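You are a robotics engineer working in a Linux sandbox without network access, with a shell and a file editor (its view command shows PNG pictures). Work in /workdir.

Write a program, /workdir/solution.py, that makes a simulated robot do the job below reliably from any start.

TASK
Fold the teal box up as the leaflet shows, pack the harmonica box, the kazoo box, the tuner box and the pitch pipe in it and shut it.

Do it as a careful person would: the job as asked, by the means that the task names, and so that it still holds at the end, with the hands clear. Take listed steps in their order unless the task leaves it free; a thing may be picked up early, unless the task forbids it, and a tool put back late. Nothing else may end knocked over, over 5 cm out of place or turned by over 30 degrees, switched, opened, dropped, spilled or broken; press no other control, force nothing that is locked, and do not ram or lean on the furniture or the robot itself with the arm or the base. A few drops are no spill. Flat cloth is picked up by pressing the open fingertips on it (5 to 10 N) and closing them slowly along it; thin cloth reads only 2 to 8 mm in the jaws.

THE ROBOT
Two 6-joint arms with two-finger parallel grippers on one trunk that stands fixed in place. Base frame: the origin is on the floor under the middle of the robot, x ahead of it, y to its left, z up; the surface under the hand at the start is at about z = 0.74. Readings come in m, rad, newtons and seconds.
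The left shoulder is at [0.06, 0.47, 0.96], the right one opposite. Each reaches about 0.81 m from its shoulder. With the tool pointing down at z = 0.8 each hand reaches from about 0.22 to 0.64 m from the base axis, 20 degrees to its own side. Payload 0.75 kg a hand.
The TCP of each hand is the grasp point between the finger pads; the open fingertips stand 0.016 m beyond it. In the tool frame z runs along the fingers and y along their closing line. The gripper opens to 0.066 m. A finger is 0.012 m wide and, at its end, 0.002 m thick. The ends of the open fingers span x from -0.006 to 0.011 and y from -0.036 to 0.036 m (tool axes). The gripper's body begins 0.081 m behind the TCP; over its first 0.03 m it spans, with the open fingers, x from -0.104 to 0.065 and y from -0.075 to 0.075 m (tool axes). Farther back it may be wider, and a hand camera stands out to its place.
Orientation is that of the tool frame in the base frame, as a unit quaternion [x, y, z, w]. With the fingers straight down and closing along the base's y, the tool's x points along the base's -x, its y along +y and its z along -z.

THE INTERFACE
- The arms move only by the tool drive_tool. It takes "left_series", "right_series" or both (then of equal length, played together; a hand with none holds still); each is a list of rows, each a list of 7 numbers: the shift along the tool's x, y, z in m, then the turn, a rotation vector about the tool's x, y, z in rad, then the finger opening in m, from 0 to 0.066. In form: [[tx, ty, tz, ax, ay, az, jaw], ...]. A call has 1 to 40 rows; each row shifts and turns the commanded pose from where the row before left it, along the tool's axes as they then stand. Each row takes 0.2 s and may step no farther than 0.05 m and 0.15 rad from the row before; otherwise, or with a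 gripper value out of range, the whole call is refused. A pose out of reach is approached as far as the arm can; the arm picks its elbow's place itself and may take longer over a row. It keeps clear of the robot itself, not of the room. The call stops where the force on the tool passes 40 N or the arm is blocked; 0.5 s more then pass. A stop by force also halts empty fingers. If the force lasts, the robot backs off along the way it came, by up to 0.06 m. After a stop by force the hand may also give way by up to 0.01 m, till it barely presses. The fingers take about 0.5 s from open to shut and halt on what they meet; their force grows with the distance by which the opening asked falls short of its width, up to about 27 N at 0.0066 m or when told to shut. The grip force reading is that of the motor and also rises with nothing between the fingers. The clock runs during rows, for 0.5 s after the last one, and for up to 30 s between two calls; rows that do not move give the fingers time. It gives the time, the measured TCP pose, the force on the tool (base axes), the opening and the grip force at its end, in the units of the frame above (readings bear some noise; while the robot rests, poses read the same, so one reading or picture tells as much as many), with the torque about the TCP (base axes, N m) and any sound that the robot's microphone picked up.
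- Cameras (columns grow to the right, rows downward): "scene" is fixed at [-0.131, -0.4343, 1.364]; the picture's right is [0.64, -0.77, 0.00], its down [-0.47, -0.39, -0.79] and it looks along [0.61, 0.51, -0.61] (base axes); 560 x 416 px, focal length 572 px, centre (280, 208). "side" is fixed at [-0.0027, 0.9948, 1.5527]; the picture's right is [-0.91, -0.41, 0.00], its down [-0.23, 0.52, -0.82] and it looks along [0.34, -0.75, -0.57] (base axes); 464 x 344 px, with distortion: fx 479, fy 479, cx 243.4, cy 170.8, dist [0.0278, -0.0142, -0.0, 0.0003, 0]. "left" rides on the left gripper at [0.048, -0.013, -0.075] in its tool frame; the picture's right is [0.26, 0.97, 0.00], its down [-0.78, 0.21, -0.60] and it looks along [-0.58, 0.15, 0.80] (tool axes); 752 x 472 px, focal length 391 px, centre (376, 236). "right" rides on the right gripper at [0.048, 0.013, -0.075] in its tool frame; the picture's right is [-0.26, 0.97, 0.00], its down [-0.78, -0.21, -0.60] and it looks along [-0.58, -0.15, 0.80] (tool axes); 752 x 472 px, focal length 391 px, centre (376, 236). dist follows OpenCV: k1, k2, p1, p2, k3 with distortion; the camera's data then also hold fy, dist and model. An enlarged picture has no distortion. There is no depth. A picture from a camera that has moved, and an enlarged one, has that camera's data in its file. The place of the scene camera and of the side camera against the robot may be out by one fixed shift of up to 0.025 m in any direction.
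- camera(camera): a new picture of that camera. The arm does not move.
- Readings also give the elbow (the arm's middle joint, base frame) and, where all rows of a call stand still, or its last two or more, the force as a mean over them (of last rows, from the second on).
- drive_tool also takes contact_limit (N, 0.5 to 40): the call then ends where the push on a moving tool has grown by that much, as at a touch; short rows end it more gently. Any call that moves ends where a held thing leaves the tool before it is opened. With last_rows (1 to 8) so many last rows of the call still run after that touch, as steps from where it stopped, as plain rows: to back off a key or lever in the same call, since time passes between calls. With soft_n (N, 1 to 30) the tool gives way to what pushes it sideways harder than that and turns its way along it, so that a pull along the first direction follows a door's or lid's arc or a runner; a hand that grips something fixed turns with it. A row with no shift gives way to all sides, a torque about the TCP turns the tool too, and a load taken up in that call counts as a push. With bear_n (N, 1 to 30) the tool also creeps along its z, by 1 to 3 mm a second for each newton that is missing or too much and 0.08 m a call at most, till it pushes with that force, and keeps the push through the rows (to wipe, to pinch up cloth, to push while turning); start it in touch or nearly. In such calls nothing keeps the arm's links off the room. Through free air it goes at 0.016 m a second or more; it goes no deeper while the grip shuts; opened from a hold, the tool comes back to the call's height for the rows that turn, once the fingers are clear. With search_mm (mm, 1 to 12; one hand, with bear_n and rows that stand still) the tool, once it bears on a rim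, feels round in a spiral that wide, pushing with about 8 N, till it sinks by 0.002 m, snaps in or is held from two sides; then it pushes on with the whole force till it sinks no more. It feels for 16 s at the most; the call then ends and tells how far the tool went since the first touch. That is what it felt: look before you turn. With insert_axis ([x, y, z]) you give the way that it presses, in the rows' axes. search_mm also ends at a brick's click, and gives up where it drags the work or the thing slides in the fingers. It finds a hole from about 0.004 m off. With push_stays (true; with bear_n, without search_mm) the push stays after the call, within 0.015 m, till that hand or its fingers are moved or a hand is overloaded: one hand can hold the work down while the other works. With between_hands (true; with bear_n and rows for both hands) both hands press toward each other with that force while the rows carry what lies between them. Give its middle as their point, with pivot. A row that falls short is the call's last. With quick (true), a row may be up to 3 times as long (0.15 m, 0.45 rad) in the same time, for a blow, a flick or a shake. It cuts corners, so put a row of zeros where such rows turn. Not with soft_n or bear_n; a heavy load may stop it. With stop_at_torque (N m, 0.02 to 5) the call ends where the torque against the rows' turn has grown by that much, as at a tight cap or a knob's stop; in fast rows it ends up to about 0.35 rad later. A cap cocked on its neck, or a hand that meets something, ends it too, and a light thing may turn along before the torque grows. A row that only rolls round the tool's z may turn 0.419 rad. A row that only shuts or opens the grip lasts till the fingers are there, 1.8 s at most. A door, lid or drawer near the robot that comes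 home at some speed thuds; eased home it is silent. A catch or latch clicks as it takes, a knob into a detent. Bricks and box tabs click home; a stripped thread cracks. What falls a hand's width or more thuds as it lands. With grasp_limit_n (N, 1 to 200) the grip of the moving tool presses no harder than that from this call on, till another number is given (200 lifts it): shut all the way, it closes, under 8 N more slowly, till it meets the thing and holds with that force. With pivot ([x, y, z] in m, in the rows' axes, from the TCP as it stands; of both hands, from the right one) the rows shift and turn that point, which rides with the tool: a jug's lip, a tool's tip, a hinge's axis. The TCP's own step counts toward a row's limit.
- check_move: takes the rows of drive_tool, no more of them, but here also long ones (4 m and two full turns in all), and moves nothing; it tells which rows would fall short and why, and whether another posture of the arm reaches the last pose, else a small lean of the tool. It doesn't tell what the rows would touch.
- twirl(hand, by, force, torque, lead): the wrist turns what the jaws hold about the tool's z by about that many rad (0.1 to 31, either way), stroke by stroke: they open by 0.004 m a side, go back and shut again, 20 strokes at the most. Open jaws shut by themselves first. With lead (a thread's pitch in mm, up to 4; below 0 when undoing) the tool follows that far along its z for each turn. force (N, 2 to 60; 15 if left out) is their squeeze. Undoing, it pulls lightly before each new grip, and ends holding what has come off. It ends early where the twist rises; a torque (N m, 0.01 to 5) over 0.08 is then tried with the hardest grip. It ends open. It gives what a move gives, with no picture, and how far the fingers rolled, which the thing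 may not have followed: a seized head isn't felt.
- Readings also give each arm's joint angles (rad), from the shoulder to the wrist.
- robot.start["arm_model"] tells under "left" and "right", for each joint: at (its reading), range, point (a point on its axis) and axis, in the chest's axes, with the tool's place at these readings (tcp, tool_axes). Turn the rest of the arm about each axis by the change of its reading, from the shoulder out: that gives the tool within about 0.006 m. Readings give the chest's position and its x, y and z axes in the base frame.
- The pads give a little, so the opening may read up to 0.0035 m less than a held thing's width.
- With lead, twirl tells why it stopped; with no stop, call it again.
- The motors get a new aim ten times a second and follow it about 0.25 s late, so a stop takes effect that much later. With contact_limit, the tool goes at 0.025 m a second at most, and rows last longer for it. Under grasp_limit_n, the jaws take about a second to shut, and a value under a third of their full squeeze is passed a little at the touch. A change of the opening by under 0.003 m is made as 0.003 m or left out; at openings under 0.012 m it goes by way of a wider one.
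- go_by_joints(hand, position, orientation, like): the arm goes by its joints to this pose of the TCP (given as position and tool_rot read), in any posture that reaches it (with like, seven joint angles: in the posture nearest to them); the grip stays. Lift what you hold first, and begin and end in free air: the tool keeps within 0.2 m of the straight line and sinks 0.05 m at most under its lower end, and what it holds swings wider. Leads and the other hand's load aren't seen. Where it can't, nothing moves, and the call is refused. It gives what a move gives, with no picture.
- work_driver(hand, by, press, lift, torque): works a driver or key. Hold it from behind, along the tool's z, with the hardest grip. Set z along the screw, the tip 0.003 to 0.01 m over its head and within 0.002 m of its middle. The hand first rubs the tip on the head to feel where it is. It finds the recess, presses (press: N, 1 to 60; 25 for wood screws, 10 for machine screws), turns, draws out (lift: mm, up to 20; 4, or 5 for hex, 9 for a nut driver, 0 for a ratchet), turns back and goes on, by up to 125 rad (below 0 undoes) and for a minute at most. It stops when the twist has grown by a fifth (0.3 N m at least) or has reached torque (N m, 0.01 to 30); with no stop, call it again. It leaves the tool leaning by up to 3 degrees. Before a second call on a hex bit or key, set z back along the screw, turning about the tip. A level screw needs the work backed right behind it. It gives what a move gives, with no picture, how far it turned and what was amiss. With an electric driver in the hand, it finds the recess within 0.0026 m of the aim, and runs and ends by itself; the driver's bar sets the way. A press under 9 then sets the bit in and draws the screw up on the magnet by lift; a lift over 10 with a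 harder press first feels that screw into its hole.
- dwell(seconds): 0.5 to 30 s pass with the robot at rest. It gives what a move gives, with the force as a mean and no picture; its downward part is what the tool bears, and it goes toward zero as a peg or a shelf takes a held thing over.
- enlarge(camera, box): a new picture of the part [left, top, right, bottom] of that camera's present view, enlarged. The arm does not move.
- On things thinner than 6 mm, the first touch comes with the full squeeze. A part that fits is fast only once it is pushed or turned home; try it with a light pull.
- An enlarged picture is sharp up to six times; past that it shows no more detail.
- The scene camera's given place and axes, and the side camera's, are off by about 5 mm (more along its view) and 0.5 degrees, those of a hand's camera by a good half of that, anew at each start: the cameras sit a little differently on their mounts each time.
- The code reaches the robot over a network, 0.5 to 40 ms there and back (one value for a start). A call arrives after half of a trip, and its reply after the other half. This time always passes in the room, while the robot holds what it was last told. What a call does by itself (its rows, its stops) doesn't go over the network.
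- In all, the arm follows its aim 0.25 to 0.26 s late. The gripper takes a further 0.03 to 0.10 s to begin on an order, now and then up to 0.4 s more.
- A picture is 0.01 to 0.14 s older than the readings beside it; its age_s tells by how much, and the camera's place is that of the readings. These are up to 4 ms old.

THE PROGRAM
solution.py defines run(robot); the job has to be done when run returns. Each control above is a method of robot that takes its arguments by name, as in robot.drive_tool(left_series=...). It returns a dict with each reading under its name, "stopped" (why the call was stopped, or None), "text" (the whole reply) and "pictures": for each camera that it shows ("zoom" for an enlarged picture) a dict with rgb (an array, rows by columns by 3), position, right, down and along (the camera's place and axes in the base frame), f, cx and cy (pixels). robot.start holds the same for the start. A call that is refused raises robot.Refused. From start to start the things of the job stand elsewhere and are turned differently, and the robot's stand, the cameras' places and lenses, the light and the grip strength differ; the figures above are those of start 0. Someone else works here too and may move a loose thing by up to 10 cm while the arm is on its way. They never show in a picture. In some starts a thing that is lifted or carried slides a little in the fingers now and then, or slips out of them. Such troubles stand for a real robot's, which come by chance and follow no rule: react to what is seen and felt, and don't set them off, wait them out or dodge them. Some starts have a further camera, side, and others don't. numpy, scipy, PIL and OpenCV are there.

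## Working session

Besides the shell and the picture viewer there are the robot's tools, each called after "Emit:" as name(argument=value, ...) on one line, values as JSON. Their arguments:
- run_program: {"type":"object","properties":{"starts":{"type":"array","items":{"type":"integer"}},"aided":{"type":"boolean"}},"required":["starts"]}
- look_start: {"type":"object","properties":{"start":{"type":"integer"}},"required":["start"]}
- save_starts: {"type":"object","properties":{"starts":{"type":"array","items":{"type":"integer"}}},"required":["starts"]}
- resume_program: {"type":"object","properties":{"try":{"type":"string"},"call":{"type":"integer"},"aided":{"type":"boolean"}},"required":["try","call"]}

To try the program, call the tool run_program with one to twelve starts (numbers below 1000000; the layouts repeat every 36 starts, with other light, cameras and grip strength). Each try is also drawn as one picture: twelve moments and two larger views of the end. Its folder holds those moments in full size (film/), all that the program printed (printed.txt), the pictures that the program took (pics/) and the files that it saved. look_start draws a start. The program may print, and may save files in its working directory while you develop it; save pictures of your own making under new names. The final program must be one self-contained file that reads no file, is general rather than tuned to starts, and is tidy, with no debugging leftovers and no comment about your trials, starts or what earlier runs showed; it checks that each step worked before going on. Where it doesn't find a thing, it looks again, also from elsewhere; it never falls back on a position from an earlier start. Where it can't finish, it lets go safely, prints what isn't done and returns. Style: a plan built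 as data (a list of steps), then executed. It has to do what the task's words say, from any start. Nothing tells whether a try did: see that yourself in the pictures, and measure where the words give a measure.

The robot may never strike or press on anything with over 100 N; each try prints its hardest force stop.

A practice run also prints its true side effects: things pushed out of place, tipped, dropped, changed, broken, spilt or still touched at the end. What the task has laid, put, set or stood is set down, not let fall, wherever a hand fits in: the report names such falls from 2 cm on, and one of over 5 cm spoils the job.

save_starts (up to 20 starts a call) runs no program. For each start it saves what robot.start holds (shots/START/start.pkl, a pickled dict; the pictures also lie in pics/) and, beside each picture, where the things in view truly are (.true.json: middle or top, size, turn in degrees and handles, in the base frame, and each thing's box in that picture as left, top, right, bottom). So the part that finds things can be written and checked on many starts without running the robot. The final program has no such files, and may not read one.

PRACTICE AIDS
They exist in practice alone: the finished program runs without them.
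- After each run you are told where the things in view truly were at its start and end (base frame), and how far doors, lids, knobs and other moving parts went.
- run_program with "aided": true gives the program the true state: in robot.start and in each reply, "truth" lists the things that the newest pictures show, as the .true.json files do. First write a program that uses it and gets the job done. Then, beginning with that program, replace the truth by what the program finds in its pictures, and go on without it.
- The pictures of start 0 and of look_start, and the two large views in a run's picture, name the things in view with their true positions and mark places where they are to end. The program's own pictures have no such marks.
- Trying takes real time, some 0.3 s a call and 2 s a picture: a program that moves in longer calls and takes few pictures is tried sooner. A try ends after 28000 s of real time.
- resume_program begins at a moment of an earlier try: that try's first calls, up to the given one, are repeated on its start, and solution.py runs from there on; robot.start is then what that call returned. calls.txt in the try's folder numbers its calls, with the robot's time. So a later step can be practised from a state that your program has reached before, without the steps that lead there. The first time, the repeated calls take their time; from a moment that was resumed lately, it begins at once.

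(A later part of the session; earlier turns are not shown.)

```bash
cd /workdir; cat job.py | sed -n 1,420p
```

```text
PARK = {'left': ([0.30, 0.42, 1.0], DOWN, OPEN), 'right': ([0.31, -0.28, 0.95], DOWN, 0.0)}
SIDE = {-1: 'left ', 1: 'right '}
STILL = (None, None, None, np.zeros(3))


class Failed(Exception):
    pass


def sin(deg):
    return np.sin(np.radians(deg))


def cos(deg):
    return np.cos(np.radians(deg))


def atan2(y, x):
    return np.degrees(np.arctan2(y, x))


def between(keys, n):
    keys = np.array(keys, float)
    return [k0 + u * (k1 - k0) for k0, k1 in zip(keys, keys[1:]) for u in np.arange(1, n + 1) / n]


def rest_after(angle):
    """Where a crease comes to rest that was bent to an angle."""
    return max(0.0, 0.595 * (angle - 14.5))


def tcp(P, R, finger=0, gap=0):
    """The TCP that brings a fingertip (-1, 1, or 0 for their middle) to P."""
    return P - R @ [0.002, finger * gap / 2, 0.016]


class Frame:
    """A place on the table; coordinates in it are in mm, its yaw in degrees."""

    def __init__(self, p, yaw, z=TABLE):
        self.p, self.yaw, self.R = np.array([p[0], p[1], z]), yaw, Rz(yaw)

    def at(self, x, y, z=0):
        return self.p + self.R @ np.array([x, y, z]) / 1000

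    def all(self, points):
        return self.p + np.asarray(points) @ self.R.T / 1000

    def local(self, p):
        return (p - self.p) @ self.R * 1000

    def sub(self, x, y, yaw):
        return Frame(self.at(x, y), self.yaw + yaw, self.p[2])

    def solid(self, width, length, height):
        return np.array([self.at(x * width / 2, y * length / 2, z * height) for x in (-1, 1) for y in (-1, 1) for z in (0, 1)])


class Job(Rig):
    """The robot together with what it has seen."""

    def __init__(self, robot):
        super().__init__(robot)
        self.belief = Belief()
        self.gain = {name: even_gain(picture['rgb']) for name, picture in robot.start['pictures'].items()}
        self.first = {name: self.view_in(robot.start, name) for name in self.gain}
        self.board, self.edge, self.goods, self.cleared = None, None, {}, []

    @property
    def box(self):
        x, y, yaw = self.belief.x[Belief.PLACE]
        return Frame((x, y), np.degrees(yaw))

    def angle(self, crease):
        return np.degrees(self.belief.x[Belief.index(crease)].sum())

    def expect(self, state):
        """Take creases to stand at angles, each given with its spread."""
        for crease, (angle, spread) in state.items():
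            self.belief.expect(crease, np.radians(angle), np.radians(spread))

    def expect_box(self, frame, spread):
        self.belief.reset(Belief.PLACE, [*frame.p[:2], np.radians(frame.yaw)], spread * np.array([1, 1, 7]))

    def gap(self, hand):
        return 1000 * self.last[hand + '_finger_gap']

    def tip(self, hand, finger=0):
        p, R = self.arm[hand].pose()
        return p - tcp(0, R, finger, self.gap(hand) / 1000)

    def too_high(self, hand):
        """How far (mm) a hand stands above where it was sent."""
        return 1000 * (self.arm[hand].pose()[0] - self.arm[hand].target()[0])[2]

    def view_in(self, reply, camera):
        view = View(reply['pictures'][camera], self.gain[camera])
        if camera in HANDS:
            view.ride(np.array(reply[camera + '_position']), Rot.from_quat(reply[camera + '_tool_rot']).as_matrix(),
                      reply[camera + '_finger_gap'])
            view.joints = np.array(reply[camera + '_joint angles'])[JOINTS]
            self.belief.place_camera(view, self.arm[camera], self.belief.x)
            view.hide(*self.arm[HANDS[camera == 'left']].pose())
        return view

    def view(self, camera):
        self.note(self.robot.dwell(seconds=0.5))
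        return self.view_in({**self.last, **self.note(self.robot.camera(camera=camera))}, camera)

    def fixed_views(self):
        return [self.view(camera) for camera in self.gain if camera not in HANDS]

    def stir(self, shift=0.003):
        """Allow for what a push may have done to the box and to the panels that stand free."""
        raised = np.abs(self.belief.x[Belief.ANGLES]) > 0.08
        free = [raised[hangs_on(crease)].any() for crease in CREASES]
        self.belief.loosen(Belief.PLACE, shift * np.array([1, 1, 7]))
        self.belief.loosen(Belief.ANGLES, np.where(free, 0.025, 0.003))

    def look(self, hand, *creases):
        """Fit the box to a picture of a hand's camera; tells whether it shows the box and those creases."""
        belief, arm, view = self.belief, self.arm[hand], self.view(hand)
        unsure = {crease: (np.radians(self.angle(crease)), belief.spread(crease)) for crease in SEEN_CREASES if belief.unsure(crease)}
        fit = belief.fit(view, arm, belief.x, 30)
        for crease in dict.fromkeys([*creases, *unsure]):
            if not fit.shows(crease, 5 * (crease in unsure)) and (crease in creases or fit.own(crease).size > 10):
                turned = np.eye(len(belief.x))[Belief.index(crease)].mean(0)
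                start = fit.x if fit.good else belief.x
                others = [belief.fit(view, arm, start + np.radians(by) * turned, 15) for by in (-75, -50, -30, -14, 14, 30, 50)]
                fit = max([fit] + others, key=lambda f: f.merit)
        self.shown = view, fit  #D
        unseen = [crease for crease in {*creases, *unsure} if not (fit.good and fit.shows(crease, 5 * (crease in unsure)))]
        if fit.good:
            belief.accept(fit)
            for h in HANDS:
                self.arm[h].offset = belief.x[Belief.ARM[h]][:6]
        for crease in unseen:
            belief.expect(crease, *unsure.get(crease, (np.radians(self.angle(crease)), 0.2)))
        return fit.good and not set(unseen) & set(creases)

    def tell(self, hand, spot, height, *states):
        """Take on that one of several states of the creases which a new picture bears out best."""
        self.gaze(hand, self.box.at(*spot), height)
        view, merits = self.view(hand), []
        for state in states:
            self.expect(state)
            merits.append(self.belief.fit(view, self.arm[hand], self.belief.x, 30).merit)
        log('    tell', merits)  #D
        self.expect(states[np.argmax(merits)])

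    def spot_box(self, views, radius, turns):
        """Place the box roughly by its teal area."""
        box = self.box
        shift, yaw, merit = match(views, self.belief.solids(self.belief.x), teal_score, box.at(0, 0, 3), radius,
                                  np.arange(-turns, turns + 1, 4), 0.006)
        log('spot box', shift, yaw, merit)  #D
        if merit > 0.1:
            self.expect_box(Frame(box.p + shift, box.yaw + yaw), 0.02)
        return merit > 0.1

    def can(self, hand, marks, spare=0.008):
        """Whether a hand reaches all marks with something to spare."""
        arm = self.arm[hand]
        try:
            return all(arm.slack(p - 0.2 * R[:, 2]) > spare and arm.posture(p, R) is not None for p, R, *_ in marks)
        except Unreachable:
            return False

    def heading(self, hand, P):
        d = P - self.arm[hand].shoulder
        return atan2(d[1], d[0])

    def gaze(self, hand, P, height, heading=None, tilt=0):
        """Bring the open fingertips to a height (mm) from which the camera looks at P."""
        seat, axes = self.first[hand].mount
        natural = self.heading(hand, P)
        heading = natural if heading is None else heading
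        for lean in range(0, 46, 5):
            R = Rz(natural) @ Ry(-lean) @ Rz(heading - natural) @ Ry(-tilt) @ DOWN
            along, above = R @ axes[:, 2], R @ (seat - [0, 0, 0.016])
            eye = P + along * (TABLE + height / 1000 + above[2] - P[2]) / min(along[2], -0.25)
            mark = eye - R @ seat, R, OPEN
            if self.can(hand, [mark], 0.02):
                return self.go(hand, mark)
        raise Unreachable('no place to look from')

    def go(self, hand, mark):
        arm = self.arm[hand]
        if self.travel(hand, mark) or np.linalg.norm(arm.pose()[0] - mark[0]) > 0.015:
            log('    astray', hand, 1000 * (arm.pose()[0] - mark[0]))  #D
            arm.lost = True
            if self.travel(hand, mark, 4, contact_limit=20):
                raise Failed('the %s arm was stopped on its way' % hand)

    def inspect(self, hand, spot, *creases, height=85, heading=None):
        """Look at a spot of the box till the box and those creases are seen, from elsewhere if need be."""
        for more, aside in ((0, 0), (60, 35), (130, -35), (60, 0)):
            P = self.box.at(*spot)
            try:
                self.gaze(hand, P, height + more, aside + (self.heading(hand, P) if heading is None else self.box.yaw + heading))
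            except Unreachable as trouble:
                log('    cannot look', repr(trouble)[:200])  #D
                continue
            if self.look(hand, *creases):
                return
            if more > 100:
                self.spot_box([self.view(hand)] + self.fixed_views(), 0.15, 40)
        raise Failed('cannot make out the ' + (' and '.join(creases) or 'box'))

    def bear(self, hand, on, z, push, above=50):
        """Set the fingertips down at about a height and press; on(z, push, pace) gives the marks. Gives the height felt."""
        self.go(hand, on(z + above))
        self.move(hand, on(z + 8))
        self.settle(hand)
        self.move(hand, on(z, 0, 0.004), on(z, 8))
        z += np.clip(self.too_high(hand), -4, 6)
        for share in (1, 0.8, 0.6):
            if not self.move(hand, on(z, share * push)):
                self.state('  bears', '%s z %.1f push %.0f F %s' % (hand, z, share * push, np.round(self.last[hand + '_ft_force'])))  #D
                return z
        raise Failed('the %s hand cannot press there' % hand)

    def rise(self, hand, by=0.07):
        arm = self.arm[hand]
        if arm.lost:
            arm.goal = arm.q.copy()
        p, R = arm.target()
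        wrist = p + by * UP - 0.2 * R[:, 2]
        try:
            self.move(hand, STILL, (p + by * UP + max(0, 0.002 - arm.slack(wrist)) * unit(arm.shoulder - wrist),))
        except Unreachable:
            shoulder = np.eye(6)[1] * by / arm.jacobian(arm.goal)[2][2, 1]
            self.play({hand: [(arm.goal + u * shoulder, arm.jaw, np.zeros(3)) for u in np.linspace(0, 1, 8)]})

    def park(self, *hands):
        for hand in hands:
            self.go(hand, PARK[hand])


# ---- finding things ----

def find_blank(job):
    job.expect_box(Frame((0.44, 0.18), 0), 0.1)
    if not job.spot_box(job.first.values(), 0.25, 76):
        job.park('right', 'left')
        if not job.spot_box([job.view(hand) for hand in HANDS] + job.fixed_views(), 0.35, 76):
            raise Failed('no blank in view')


SURVEY = {'left': [((0, -60), 190, 0, 0), ((40, -110), 140, 50, -10), ((-40, 130), 170, 115, 0), ((-90, -60), 130, -50, -10),
                   ((-60, 100), 130, -110, 0), ((0, -120), 100, 0, 20)],
          'right': [((0, -90), 190, 0, 10), ((60, -130), 140, -55, 0), ((-60, -130), 140, 55, 0), ((0, -150), 90, 0, 25),
                    ((-60, -140), 130, 100, 0)]}


def calibrate(job, hand):
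    """See the blank from several sides, which shows where it lies and where the hand truly is."""
    job.park(*(other for other in HANDS if other != hand))
    seen = 0
    for spot, height, aside, tilt in SURVEY[hand]:
        P = job.box.at(*spot)
        try:
            job.gaze(hand, P, height, job.heading(hand, P) + aside, tilt)
        except Unreachable:
            log('unreachable view', spot)  #D
            continue
        seen += job.look(hand) or (job.spot_box([job.view(hand)], 0.15, 20) and job.look(hand))
    if seen < 3:
        raise Failed('the %s camera does not find the blank' % hand)


def find_board(job):
    def place(views, board, radius, yaws, cell):
        shift, yaw, merit = match(views, [board.solid(300, 130, 8)], board_score, board.at(0, 0, 8), radius, yaws, cell)
        log('board', shift, yaw, merit)  #D
        if merit < 0.1:
            raise Failed('no board in view')
        return Frame(board.p + shift, board.yaw + yaw)
    board = Frame((0.44, -0.13), 0)
    job.gaze('right', board.p, 230, tilt=-5)
    board = place([job.view('right'), *job.first.values(), *job.fixed_views()], board, 0.22, np.arange(-90, 90, 6), 0.006)
    views = []
    for x in (-70, 70):
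        job.gaze('right', board.at(x, 0), 190, tilt=-5)
        views.append(job.view('right'))
    job.board = place(views, board, 0.06, np.arange(-14, 15, 2), 0.003)
    job.park('right')
    job.edge = min(job.board.solid(300, 130, 8)[:, 0].min(), job.box.all(footprint(job))[:, 0].min())
    job.report_board()  #D


# ---- moving the box ----

def prod(job, hand, P, z, push=0, pace=None):
    """The shut fingertips over a point, leaning as much as the reach asks."""
    far = np.linalg.norm((P - job.arm[hand].shoulder)[:2])
    R = Rz(job.heading(hand, P)) @ Ry(-np.degrees(np.arcsin(np.clip((far - 0.57) / 0.2, 0, 0.68)))) @ DOWN
    return tcp(P + UP * z / 1000, R), R, 0, -push * UP, pace


def hold(job, hand, P, push, z=4):
    job.bear(hand, lambda *how: prod(job, hand, P, *how), z, push, 66)


def slide(job, goal):
    """Press on the floor of the box, or on its wall top once there is one, and draw it along."""
    box = job.box
    y, z = (-72.5, 52) if front_is_shut(job) else (0, 4)
    hold(job, 'left', box.at(0, y), 12, z)
    drag = 6 * unit(goal.p - box.p + 1e-9) - 12 * UP
    job.move('left', *[(*prod(job, 'left', P, z)[:3], drag) for P in between([box.at(0, y), goal.at(0, y)], 11)])
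    job.rise('left')
    job.expect_box(goal, 0.012)


def overlap(job, points, longer=0):
    """How deep (mm) points reach into the board; below 0 it is their distance from it."""
    return (np.array([150 + longer, 65]) - np.abs(job.board.local(points)[:, :2])).min(1).max()


def footprint(job):
    poses = unfold(np.zeros(3), job.belief.x[Belief.ANGLES])[0]
    return 1000 * np.vstack([piece.points[::6] @ poses[piece.panel][0].T + poses[piece.panel][1] for piece in PIECES])


def best_place(job, wish, wrists, room=(), turns=range(-15, 16, 5), spare=20, nearest=0.325):
    """The place near a wished one where the box is clear of the rest and the wrists get to their points of it."""
    points = np.vstack([footprint(job), *room])
    near, beyond = min(0.2, job.edge), job.board.p[1] + 0.685
    longer = 22 * (job.angle('lid flap') > 20)

    def cost(F):
        spots = F.all(points)
        tight = max(0, spare - 1000 * min(job.arm[hand].slack(F.at(*point)) for hand, point in wrists))
        outside = max(0, near - spots[:, 0].min()) + max(0, spots[:, 1].max() - beyond)
        return (1000 * np.linalg.norm(F.p - wish.p) + 2.5 * abs(F.yaw - wish.yaw) + 0.25 * tight ** 2
                + 30 * max(0, overlap(job, spots, longer) + 10) + 2000 * outside)
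    best = min((Frame(wish.p[:2] + [x, y], wish.yaw + yaw) for x in np.arange(-0.1, 0.025, 0.01)
                if wish.p[0] + x > max(nearest, job.edge + 0.055) or x > 0.015
                for y in np.arange(-0.04, 0.15, 0.005) for yaw in turns), key=cost)
    log('    place', best.p[:2], best.yaw, 'cost %.0f' % cost(best), 'slack', [int(1000 * job.arm[h].slack(best.at(*p))) for h, p in wrists])  #D
    return best


def draw_near(job):
    """Slide the blank by the least way that brings its near side within easy reach and clear of the robot's trunk."""
    wrists = [('left', (85, 0, 180))]
    for _ in range(3):
        job.inspect('left', (0, -60), height=130)
        box = job.box
        nearest = 0.203 + 0.187 * cos(box.yaw) + 0.022 * abs(sin(box.yaw))
        if job.arm['left'].slack(box.at(*wrists[0][1])) > 0.016 and box.p[0] > nearest:
            return
        wish = Frame((max(box.p[0], nearest + 0.013), box.p[1]), box.yaw)
        slide(job, best_place(job, wish, wrists, turns=[0], spare=42, nearest=nearest + 0.012))
    raise Failed('the blank does not slide')


def carry(job, wish, wrists, room=(), leeway=0):
    """Take the box by its near side and set it at the best place near a wished one, unless it is there."""
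    def on(F, r, gap, lift=0):
        fork = side_fork(job, -1, F)
        u, z = fork.face(angle, r)
        return fork.mark(0, u + 1.5, z + lift, angle - 90, gap)

    def clear(F):
        ways = [Frame(F.p + [0, y, 0], F.yaw) for y in np.arange(0, 0.04, 0.004)]
        return next((G for G in ways if overlap(job, G.all(points)) < -3), ways[-1])

    def there(way, turned):
        return np.linalg.norm(job.box.p - goal.p) < way and abs(job.box.yaw - goal.yaw) < turned

    goal, points = best_place(job, Frame(wish[:2], wish[2]), wrists, room), footprint(job)
    if there(leeway, 300 * leeway):
        return
    for attempt in range(5):
        job.inspect('left', (-80, 0, 20), 'left side', height=100, heading=-90)
        box, angle = job.box, max(job.angle('left side'), 80)
        if there(0.006 + 0.002 * attempt, 2.5 + attempt):
            return
        if box.p[0] - 0.2 * cos(angle) < 0.31:
            slide(job, Frame((0.37, box.p[1]), box.yaw))
            continue
        job.go('left', on(box, 75, 36))
        job.move('left', on(box, 55, 36))
        job.settle('left')
        job.move('left', on(box, 24, 36))
        job.move('left', on(box, 24, 0), on(box, 24, 0), grasp_limit_n=200)
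        way = [clear(Frame(k[:2], k[2])) for k in between([(*box.p[:2], box.yaw), (*goal.p[:2], goal.yaw)], 8)]
        job.move('left', *[on(F, 24, 0, 3) for F in [box] + way], on(goal, 24, 0), step=0.015)
        job.move('left', on(goal, 24, 36), on(goal, 24, 36), on(goal, 75, 36))
        job.stir()
        job.expect_box(goal, 0.008)
    raise Failed('the box does not stay where it is set')


# A wished place (x, y, yaw), the points of the box that the wrists must get to, and room that the fingers need (mm).
FOR_SIDE = (0.393, 0.195, 0), [('left', (150, 0, 250))], [(0, -190, 0)]
FOR_EARS = (0.375, 0.195, 0), [('left', (112, -112, 285))], [(0, -190, 0)]
FOR_FRONT = (0.375, 0.195, 0), [('right', (-98, -183, 205)), ('left', (66, -95, 300))], [(-66, -192, 0)]
FOR_LID = (0.43, 0.12, 4), [('right', (-16, -207, 216)), ('left', (135, 70, 300))]
FOR_PACKING = (0.36, 0.09, -20), [('right', point) for point in ((-46, -100, 196), (53, -116, 196), (-46, -96, 265), (-20, -152, 290))]
STILL_THERE = (*FOR_PACKING, (), 0.03)


# ---- creasing ----

TAPER = 0.079


class Fork:
    """The left hand astride a crease. The frame's x points inward, and a lean over 0 tips the wrist that way."""

    def __init__(self, job, frame, flip, length=48.5, need=1):
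        self.job, self.F, self.flip, self.length, self.need, self.stopped = job, frame, flip, length, need, False

    def mark(self, finger, u, z, lean, gap, jaw=None, push=(0, 0), pace=None):
        R = self.F.R @ Ry(lean) @ Rz(-90 * self.flip) @ DOWN
        return (tcp(self.F.at(u, 0, z), R, finger * self.flip, gap / 1000), R, np.clip(gap if jaw is None else jaw, 0, 66) / 1000,
                self.F.R @ [push[0], 0, -push[1]], pace)
```

```bash
cd /workdir; cat job.py | sed -n 420,860p
```

```text
                self.F.R @ [push[0], 0, -push[1]], pace)

    def tip(self, finger):
        return self.F.local(self.job.tip('left', finger * self.flip))[[0, 2]]

    def move(self, *marks, **options):
        return self.job.move('left', *marks, **options)

    @staticmethod
    def face(angle, r):
        """A point of the panel's outer face."""
        return np.array([-r * cos(angle) - 1.5 * sin(angle), 1.5 + r * sin(angle) - 1.5 * cos(angle)])

    def span(self, u, angle, lean):
        """Opening at which the outer finger touches the panel, the inner one standing at u."""
        d = self.face(angle, np.linspace(0, self.length, 100)) - [[u], [3.5]]
        depth, width = np.array([sin(lean), cos(lean)]) @ d, np.array([-cos(lean), sin(lean)]) @ d
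        return (width - TAPER * depth)[depth >= min(0, depth[-1])].max()

    def lean_for(self, u, angle, depth):
        d = self.face(angle, self.length) - [u, 3.5]
        return atan2(d[1], -d[0]) - np.degrees(np.arcsin(min(1, depth / np.hypot(*d))))

    def stand(self, u, lean, press):
        """Set the inner finger down and press; gives the push to ask for from now on."""
        self.job.go('left', self.mark(1, u, 62, lean, 66))
        self.move(self.mark(1, u, 11, lean, 66))
        self.job.settle('left')
        self.move(self.mark(1, u, 3.5, lean, 66, pace=0.004), self.mark(1, u, 3.5, lean, 66, push=(0, press)))
        self.job.touched = self.tip(1)[1] - 3.2  #D
        self.F.p[2] += np.clip(self.tip(1)[1] - 3.2, -4, 4) / 1000
        self.move(self.mark(1, u, 3.5, lean, 66, push=(0, press)))
        return press + np.clip(press + 6 - self.job.last['left_ft_force'][2], -5, 5)

    def stroke(self, start, goal):
        """Catch the edge on the outer finger and roll about the inner one; gives the angle that should remain."""
        edge = self.face(start, self.length)
        depth, lean0 = max(edge[1] - 3.5, -1), np.interp(start, [2, 12], [-2.3, 0])
        press = self.stand(61 + edge[0], lean0, 17 * self.need)
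        u = self.tip(1)[0]
        g = self.span(u, start, lean0)
        jaws = 62.9, g - 3, g - 6.1, g - np.interp(start, [12, 30], [9.2, 6.1])
        self.move(*[self.mark(1, u, 3.5, lean0, max(jaw, g), jaw, (2, press)) for jaw in jaws],
                  grasp_limit_n=self.need * np.interp(start, [3, 12, 30], [10, 7, 6]))
        log('    touch z %.1f press %.0f F %.0f u %.1f gap %.1f of %.1f grip %.0f' % (self.job.touched, press, self.job.last['left_ft_force'][2], self.tip(1)[0] - u, self.job.gap('left'), g, self.job.last['left_grip_force']))  #D
        self.F = self.F.sub(self.tip(-1)[0] - (u - g + 0.7) if start < 25 else self.tip(1)[0] - u, 0, 0)
        u = self.tip(1)[0]
        angles = np.r_[np.arange(start, goal, 2), goal]
        leans = np.array([self.lean_for(u, a, depth) for a in angles])
        leans -= (leans[0] - lean0) * np.clip(1 - (angles - start) / 30, 0, 1)
        way = np.array([(a, lean, self.span(u, a, lean)) for a, lean in zip(angles, leans)])
        way = way[np.logical_and.accumulate((leans <= 42) & (angles <= leans + 86))]
        cost = np.r_[0, np.cumsum(np.maximum(np.abs(np.diff(way[:, 1])) / 4, np.diff(way[:, 0]) / 6))]
        rows = zip(*[np.interp(np.linspace(0, cost[-1], int(np.ceil(cost[-1])) + 1)[1:], cost, column) for column in way.T])
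        self.stopped = self.move(*[self.mark(1, u, 3.5, lean, g, g - np.interp(a, [30, 70, 110], [16, 8, 3]), (2, press + 0.05 * lean), 0.04)
                                   for a, lean, g in rows])
        self.job.state('  fold %.0f' % way[-1, 0], 'gap %.1f of %.1f' % (self.job.gap('left'), way[-1, 2]))  #D
        rest, u = rest_after(way[-1, 0]), self.tip(1)[0]
        back = [w for w in way[::-3] if w[0] >= rest - 8]
        self.move(*[self.mark(1, u, 3.5, lean, min(66, g + 2), None, (0, np.interp(a, [rest, rest + 20], [3, 8])))
                    for a, lean, g in back], self.mark(1, u, 11, back[-1][1], min(66, back[-1][2] + 4)))
        self.move((None, None, OPEN), (self.job.arm['left'].target()[0] + 0.05 * UP,))
        return rest

    def lay(self, start, goal):
        """Take the panel by its edge, bear down on it and lay it over; gives the angle that should remain."""
        r, lean0, rest = self.length - 9, max(-10, start - 86), rest_after(goal)

        def lean(a):
            return np.clip(a - 84, lean0, np.interp(a, [150, 170], [42, 20]))

        def on(a, push, gap=2):
            return self.mark(-1, *self.face(a, r), lean(a), gap, gap if gap > 2 else 0, push)

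        def load(a):
            return np.interp(a, [75, 100, 130, 145, 165], [1, 4, 5, 6, 3]), np.interp(a, [70, 95, 125, 145], [5, 14, 15, 20])

        def ease(a):
            return 0, load(a)[1] * np.interp(a, [rest, rest + 25, goal], [0.2, 0.65, 0.8])

        self.job.go('left', self.mark(0, self.face(start, self.length)[0] + 3, self.length + 14, lean0, 36))
        self.move(self.mark(0, *(self.face(start, r) + [1.5, 0]), lean0, 30))
        self.job.settle('left')
        self.move(on(start, (0, 0)), on(start, (0, 0)), grasp_limit_n=200)
        if 'held thing' in (self.move(*[on(a, load(a)) for a in np.linspace(start, 132, 14)], holding=True) or ''):
            raise Failed('the panel slips from the fingers')
        self.move(*[on(a, load(a), np.interp(a, [132, 138], [6, 15])) for a in np.linspace(132, goal, 10)])
        self.job.state('  laid %.0f' % goal)  #D
        self.move(*[on(a, ease(a), 15) for a in np.linspace(goal, 134, 5)], on(132, ease(132)), on(132, ease(132)))
        self.move(*[on(a, ease(a)) for a in np.linspace(132, rest, 12)])
        self.move(self.mark(0, *self.face(rest, r), lean(rest), 36), self.mark(0, 0, self.length + 20, 0, 36))
        return rest


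def side_fork(job, sx, box):
    return Fork(job, box.sub(96.5 * sx, 0, 90 + 90 * sx), -sx)


def crease(job, name, fork_at, stroked, wanted, farthest=125, laid=0):
    """Bend a panel, stroke by stroke and at last by laying it over, till it stays at the wanted angle."""
    before, firmer, stopped = -90, 1, False
    for _ in range(12):
        fork = fork_at(job.box)
        spot = job.box.local(fork.F.at(-10, 0, 15))
        job.inspect('left', spot, name, heading=fork.F.yaw - job.box.yaw - 90 * fork.flip)
        fork, angle = fork_at(job.box), job.angle(name)
        if angle >= wanted:
            return
        if stopped:
            firmer = max(firmer - 0.12, 0.7)
        elif angle < before + 2:
            firmer, stroked = min(firmer + 0.1, 1.45 / fork.need), stroked - 4 * (laid > 0)
        before = angle
        fork.need *= firmer
        job.expect({name: (angle + 15, 15)})
        if angle < stroked:
            rest = fork.stroke(0, 38) if angle < 3.5 else fork.stroke(angle, farthest)
        else:
            rest, laid, wanted = fork.lay(angle, laid), min(laid + 6, 172), wanted - 1.5
        stopped = fork.stopped
        job.stir()
        job.expect({name: (max(angle, rest - 5), 9)})
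        if 'side' in name and rest > 70:
            job.expect({name.replace('side', ear): (-6, 7) for ear in ('front ear', 'back ear')})
    raise Failed('the %s does not stay bent' % name)


def raise_side(job, sx):
    if sx < 0 and job.angle('left side') < 30:
        draw_near(job)
    crease(job, SIDE[sx] + 'side', lambda box: side_fork(job, sx, box), 57, 80.5, laid=152)


def bend_inner_wall(job):
    crease(job, 'inner wall', lambda box: Fork(job, box.sub(0, -124.6, 90), 1, 53.7), 11, 11, 88)


def fold_wing(job, sx):
    crease(job, SIDE[sx] + 'lid wing', lambda box: Fork(job, box.sub(92.5 * sx, 211, 90 + 90 * sx), -sx, 39.5, 1.25), 50, 86, laid=166)


def fold_flap(job):
    crease(job, 'lid flap', lambda box: Fork(job, box.sub(0, 267.5, -90), -1, 39.8, 1.3), 48, 48, 108)


# ---- the ears and the front ----

def swing_ear(job, sx):
    """Grip a front ear from above and swing it in, while the right hand holds the blank."""
    name, wall = SIDE[sx] + 'front ear', SIDE[sx] + 'side'

    def on(a, gap, higher=0):
        def axes(tilt, a):
            up, inward = np.array([sx * cos(tilt), 0, sin(tilt)]), np.array([-sx * sin(tilt), 0, cos(tilt)])
            return up, np.array([0, -cos(a), 0]) + sin(a) * inward
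        tilt = np.interp(a, [-8, 70], [side, min(side + 3, 86)])
        up, x = axes(np.interp(a, [-8, 70], [87, tilt]), min(a, 145))
        R = box.R @ np.array([sx * x, np.cross(-up, sx * x), -up]).T
        up, out = axes(tilt, a)
        return tcp(box.at(*([sx * 96.5, -73.3, 1.5 + higher] + 29 * up + 35 * out)), R), R, gap / 1000

    for goal in (155, 160, 165, None):
        job.inspect('left', (sx * 85, -85, 25), name, wall, height=100, heading=-60)
        box, start, side = job.box, job.angle(name), job.angle(wall)
        if start > 68:
            return job.park('left')
        if goal is None:
            raise Failed('the %s springs back' % name)
        job.park('left')
        hold(job, 'right', box.at(-sx * 70, -165), 10)
        job.go('left', on(start, 36, 45))
        job.move('left', on(start, 36, 24))
        job.settle('left')
        job.move('left', on(start, 36, -3), on(start, 36), on(start, 0), on(start, 0), on(start, 0, 4), grasp_limit_n=200)
        job.move('left', *[on(a, 0, 4) for a in np.linspace(start, goal, 24)])
        job.state('  swung', 'gap %.1f' % job.gap('left'))  #D
        rest = rest_after(goal)
        job.move('left', *[on(a, 0, 4) for a in np.linspace(goal, rest, 10)])
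        job.move('left', on(rest, 0), on(rest, 26), on(rest, 26), on(rest, 26, 45))
        job.park('left')
        job.rise('right')
        job.park('right')
        job.stir()
        job.expect({name: (rest - 5, 12)})


def front_section(wall, top, inner, r):
    """Outer face of the front wall, the wall top and the inner wall up to r, in the front's section."""
    p, points = np.array([0, 1.5]), []
    for angle, length in ((wall, 48.1), (wall + top, 6.9), (wall + top + inner, r)):
        along, out = np.array([-cos(angle), sin(angle)]), np.array([-sin(angle), -cos(angle)])
        points += [p + 1.5 * out + u * length * along for u in np.linspace(0, 1, 25)]
        p = p + length * along
    return np.array(points)


def push_front_over(job, box, wall, top):
    """The right fingertips take the front up and over while the left hand holds the floor down."""
    F, leaning = box.sub(-66, -76.5, 90), box.R @ Rx(-25) @ Rz(-90) @ DOWN
    heading = max(F.yaw - 12, job.heading('right', F.p) + 11)

    def anchor(z, push=0, pace=None):
        return tcp(box.at(-45, 15, z), leaning), leaning, 0, -push * UP, pace

    def on(u, z, tilt, push=(0, 0), corner=1):
        R = Rz(heading) @ Ry(-tilt) @ Rz(180) @ DOWN
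        return F.at(u, 0, z) - R @ [0.002 + 0.005 * corner, 0, 0.016], R, 0, F.R @ [push[0], 0, -push[1]]

    def under(wall, top, inner, depth, tilt, inward=0, down=0, clear=0):
        total = wall + top + inner
        slope, corner = min(180 - total, 73 + tilt), np.sign(180 - tilt - total)
        spot = front_section(wall, top, inner, 46.8)[-1] - (depth + 5 - 5 * corner) * np.array([cos(slope), sin(slope)])
        return on(*(spot + clear * np.array([-sin(slope), cos(slope)])), tilt, (inward, down), corner)

    def follow(keys):
        for pair in zip(keys, keys[1:]):
            job.move('right', *[under(*key) for key in between(pair, 6)])
            job.state('  up %d,%d' % tuple(pair[1][:2]), job.felt('right'))  #D

    def lift_edge(u, depth):
        """Slide the fingertips along the table under the low edge, and bend the front up till they fit well under it."""
        z = job.bear('right', lambda z, push=0, pace=None: (*on(u - 23, z, 25, (0, push), -1), pace), 0, 0, 60)
        job.move('right', (*on(u - 9, z + 1.5, 25, corner=-1), 0.007))
        job.state('  under', job.felt('right'))  #D
        follow([(wall, top, 0, depth, 25, 0, 0), (wall + 14, top + 19, 9, depth, 28, 2, -2), (42, top + 18, 8, depth, 30, 2, -1),
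                (16, top + 2, 0, depth, 25, 0, 0)])

    job.bear('left', anchor, 4, 23, 86)
    edge, depth = front_section(wall, top, 0, 46.8)[-1], 20
    if edge[1] < 23:
        lift_edge(edge[0], edge[1] - 6)
        wall, top = 15, top + 2
        edge = front_section(wall, top, 0, 46.8)[-1]
        job.move('right', on(edge[0] - 20, edge[1] - 14, 25))
    else:
        job.go('right', on(min(-50, edge[0] - 14), 70 + wall, 25))
    first = (wall, top, 0, depth, 25, 0, 0)
    job.move('right', under(*first, 14) if wall + top > 75 else on(edge[0] - 14, edge[1] - depth + 4, 25))
    job.settle('right')
    job.move('right', under(*first))
    more = next((more for more in range(0, 12, 2) if job.can('right', [under(89, 86, 10, depth, 40 + more)], 0.02)), 12)
    top = min(top + 16, 78)
    upright = 87, max(55, top + 4), 9, depth, 43 + more / 2, 3, 4
    follow([first, (min(wall + 26, 72), top, 6, depth, 32, 4, -1), (88, top, 6, depth, 45, 4, 0), upright])
    if job.too_high('right') < -9:
        raise Failed('the fingertips have missed the front')
    follow([upright, (84, 84, 10, depth, 40 + more, -1, 8)])
    job.move('left', STILL, anchor(16))
    job.freeze('right', 3)


def pinched(job):
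    """Where the box is while the left hand pinches its front."""
    job.expect_box(Frame(job.tip('left'), job.box.yaw).sub(-66, 73, 0), 0.005)
    job.expect(FRONT_SHUT)
    job.gaze('right', job.box.at(-70, -60, 30), 120)
    job.look('right')
    job.park('right')
    return job.box


def curl_inner_wall(job):
    """The left hand takes the front over from the right one, rolls the inner wall down and squeezes it home."""
    box = job.box
    job.move('left', (box.at(-30, 45, 85),), (box.at(20, 45, 90),), (box.at(20, 20, 110), box.R @ DOWN, OPEN))
    for shift in (0.005, 0.015):
        job.stir(shift)
        job.expect(FRONT_HELD)
        if job.look('left'):
            break
    job.expect(FRONT_AJAR[2])
    box = job.box
    fork, clicks = Fork(job, box.sub(66, -76.5, 90), 1), job.clicks

    def on(wall, top, inner, lean, clear, down, higher=0):
        P = front_section(wall, top, inner, 24)
        d = (P - P[-1]).T
        depth, width = np.array([sin(lean), cos(lean)]) @ d, np.array([-cos(lean), sin(lean)]) @ d
        span = (width - TAPER * depth)[depth >= -1].max()
        return fork.mark(1, P[-1, 0], P[-1, 1] + higher, lean, span + max(clear, 0), span + clear, (0, down))

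    def astride(lean, gap, z, jaw, down=0):
        depth = (51 - z) / cos(lean) - gap * sin(lean)
        return fork.mark(1, -1.5 + (gap + TAPER * depth) * cos(lean) - depth * sin(lean), z, lean, gap, jaw, (0, down))

    def seat():
        fork.move(astride(5, job.gap('left'), 14, 0))
        fork.move(astride(16, job.gap('left'), 12, 0, 8))
        job.state('  seat', 'gap %.1f z %.1f' % (job.gap('left'), fork.tip(1)[1]))  #D

    keys = [(89, 78, 8, -16, 8, 0), (88, 82, 10, -16, 1, 5.5), (85, 84, 10, -16, 0, 6.5), (87, 90, 20, -5, 0, 9),
            (88, 90, 34, 0, -2, 10), (90, 90, 52, 9, -4, 7.5)]
    fork.move((box.at(66, 10, 125), fork.mark(0, 0, 0, 5, 0)[1], 0.04))
    job.snap(), job.state('  freed', job.felt('right'))  #D
    fork.move(on(*keys[0], 50), on(*keys[0], 18))
    job.settle('left')
    job.snap(), job.state('  above', job.felt('right'))  #D
    fork.move(on(*keys[0]), *[on(*key) for key in between(keys[:2], 4)], grasp_limit_n=200)
    job.snap(), job.state('  taken', 'gap %.1f %s %s' % (job.gap('left'), job.felt('left'), job.felt('right')))  #D
    job.rise('right', 0.018)
    job.move('right', (job.arm['right'].target()[0] + box.R @ [-0.02, -0.07, 0.04],))
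    job.park('right')
    for attempt in range(3):
        fork.move(*[on(*key) for key in between([keys[1], (85 - 3 * attempt, *keys[2][1:])], 3)])
        job.state('  eased', 'gap %.1f' % job.gap('left'))  #D
        fork.move(*[on(*key) for key in between(keys[2:], 5)])
        job.state('  down', 'z %.1f' % fork.tip(1)[1])  #D
        if fork.tip(1)[1] < 36:
            break
        fork.move(*[on(*key) for key in between(keys[:0:-1], 2)])
    else:
        raise Failed('the inner wall catches on the ears')
    for _ in range(5):
        job.state('  curl', 'gap %.1f' % job.gap('left'))  #D
        gap = job.gap('left')
        if gap < 12:
            break
        fork.move(*[astride(16, gap + 3, 12, gap + 3)] * 2)
        job.state('  low', 'z %.1f' % fork.tip(1)[1])  #D
        fork.move(*[astride(16 - 11 * u, max(9, gap - 12 * u), 12 + 4 * u, 0) for u in np.linspace(0, 1, 7)])
    if not 5 < job.gap('left') < 12:
        raise Failed('the fingers do not have both walls between them')
    seat()
    for aside in (5, 8, 2):
        if job.clicks > clicks:
            break
        pin(job, pinched(job).sub(0, aside, 0), -60, 53, 29, 62)
        job.state('  pinned', job.felt('right')), job.snap()  #D
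        fork.move(astride(16, 16, 12, 16), *[astride(2, 13, 14, 13)] * 2)
        job.settle('left', 0.004, 2)
        job.state('  loose', job.felt('left'))  #D
        if job.clicks == clicks:
            fork.move(*[astride(2, 9, 14, 0)] * 2)
            seat()
        unpin(job)
    p, R = job.arm['left'].target()
    upright = fork.mark(0, 0, 0, 0, 0)[1]
    fork.move((p, R, 0.016, np.zeros(3)), (p, R, 0.03), (p + 0.008 * UP, upright, OPEN), (None,), (p + 0.085 * UP,))


def front_state(wall, inner, sides, ears):
    return {'front wall': wall, 'inner wall': inner, 'left side': sides, 'right side': sides, 'left front ear': ears, 'right front ear': ears}


FRONT_SHUT = front_state((90, 2), (179, 3), (89, 2), (90, 1))
FRONT_HELD = front_state((85, 4), (100, 10), (87, 4), (91, 4))
FRONT_AJAR = [front_state((wall, 12), (inner, 15), (80, 5), (79, 6)) for wall, inner in ((10, 18), (45, 45), (45, 80), (52, 112))]


def front_is_shut(job):
    return job.angle('front wall') > 82 and job.angle('inner wall') > 168


def close_front(job):
    if not front_is_shut(job):
        job.inspect('left', (0, -115, 20), 'front wall', 'inner wall', height=110, heading=0)
        box, wall, top = job.box, job.angle('front wall'), job.angle('inner wall')
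        job.expect(FRONT_AJAR[1])
        try:
            push_front_over(job, box, wall, top)
            job.snap()  #D
            curl_inner_wall(job)
        except (Failed, Unreachable, job.robot.Refused) as trouble:
            job.trouble(trouble)  #D
            let_go(job)
    job.stir()
    job.tell('left', (0, -80, 30), 130, FRONT_SHUT, *FRONT_AJAR)
    job.inspect('left', (0, -75, 30), 'front wall', height=110, heading=0)
    if not front_is_shut(job):
        raise Failed('the inner wall is not in its slots')


def seat_tabs(job):
    """Press the wall top flat, which drives the tabs home."""
    box = job.box
    R = box.R @ Rz(-90) @ DOWN

    for x in (53, -53):
        job.bear('left', lambda z, push=0, pace=None: (tcp(box.at(x, -72.5, z), R), R, 0, -push * UP, pace), 52, 29, 30)
        job.rise('left', 0.03)
    job.stir(0.001)
    job.inspect('left', (0, -75, 30), 'front wall', height=110, heading=0)
    if job.angle('front wall') < 82:
        raise Failed('the front wall has sprung open')


def pin(job, box, x, height=51, force=17, tilt=40):
    """The right fingertips hold the box down by its wall top."""
    R = box.R @ Rz(75) @ Ry(-tilt) @ DOWN

    def on(z, push=0, pace=None):
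        return box.at(x, -73, z) - R @ [0.007, 0, 0.016], R, 0, -push * UP, pace
    job.bear('right', on, height, force, 40)


def unpin(job):
    job.rise('right', 0.06)
    job.park('right')


def sweep_ear(job, sx, wanted=85.5):
    """Push a back ear round with the shut fingertips."""
    name = SIDE[sx] + 'back ear'

    def on(a, z=33, clear=0):
        along, out = np.array([-sx * sin(a), cos(a)]), np.array([sx * cos(a), sin(a)])
        R = box.R @ DOWN
        return tcp(box.at(*(np.array([96.5 * sx, 73.3]) + 38 * along + (12 + clear) * out), z), R), R, 0

    for goal in (173, 176, 179, None):
        job.inspect('left', (sx * 85, 80, 25), name, height=100, heading=-60)
        box, start = job.box, job.angle(name)
        if start > (wanted if goal else 84):
            return
        if goal is None:
            raise Failed('the %s springs back' % name)
        pin(job, box, 20)
        job.go('left', on(start, 85, 7))
        job.move('left', on(start, 56, 7))
        job.settle('left')
        job.move('left', on(start, 33, 7), *[on(a) for a in np.linspace(start, goal, 2 + int((goal - start) / 9))])
        job.state('  swept')  #D
        job.move('left', *[on(a) for a in np.linspace(goal, 82, 8)], on(82, 85))
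        unpin(job)
        job.stir()
        job.expect({name: (86, 10)})


# ---- the back and the lid ----

def back_section(wall, lid, flap, r, off=1.5):
    """A point r along the flap, off from its middle toward its outer face, in the box's y and z."""
    def along(a):
        return np.array([cos(a), sin(a)])
    return [76.5, 1.5] + 48 * along(wall) + 143 * along(wall + lid) + r * along(wall + lid + flap) + off * along(wall + lid + flap - 90)


def lid_state(wall, lid, flap):
    return {'back wall': wall, 'lid': lid, 'lid flap': flap}
```

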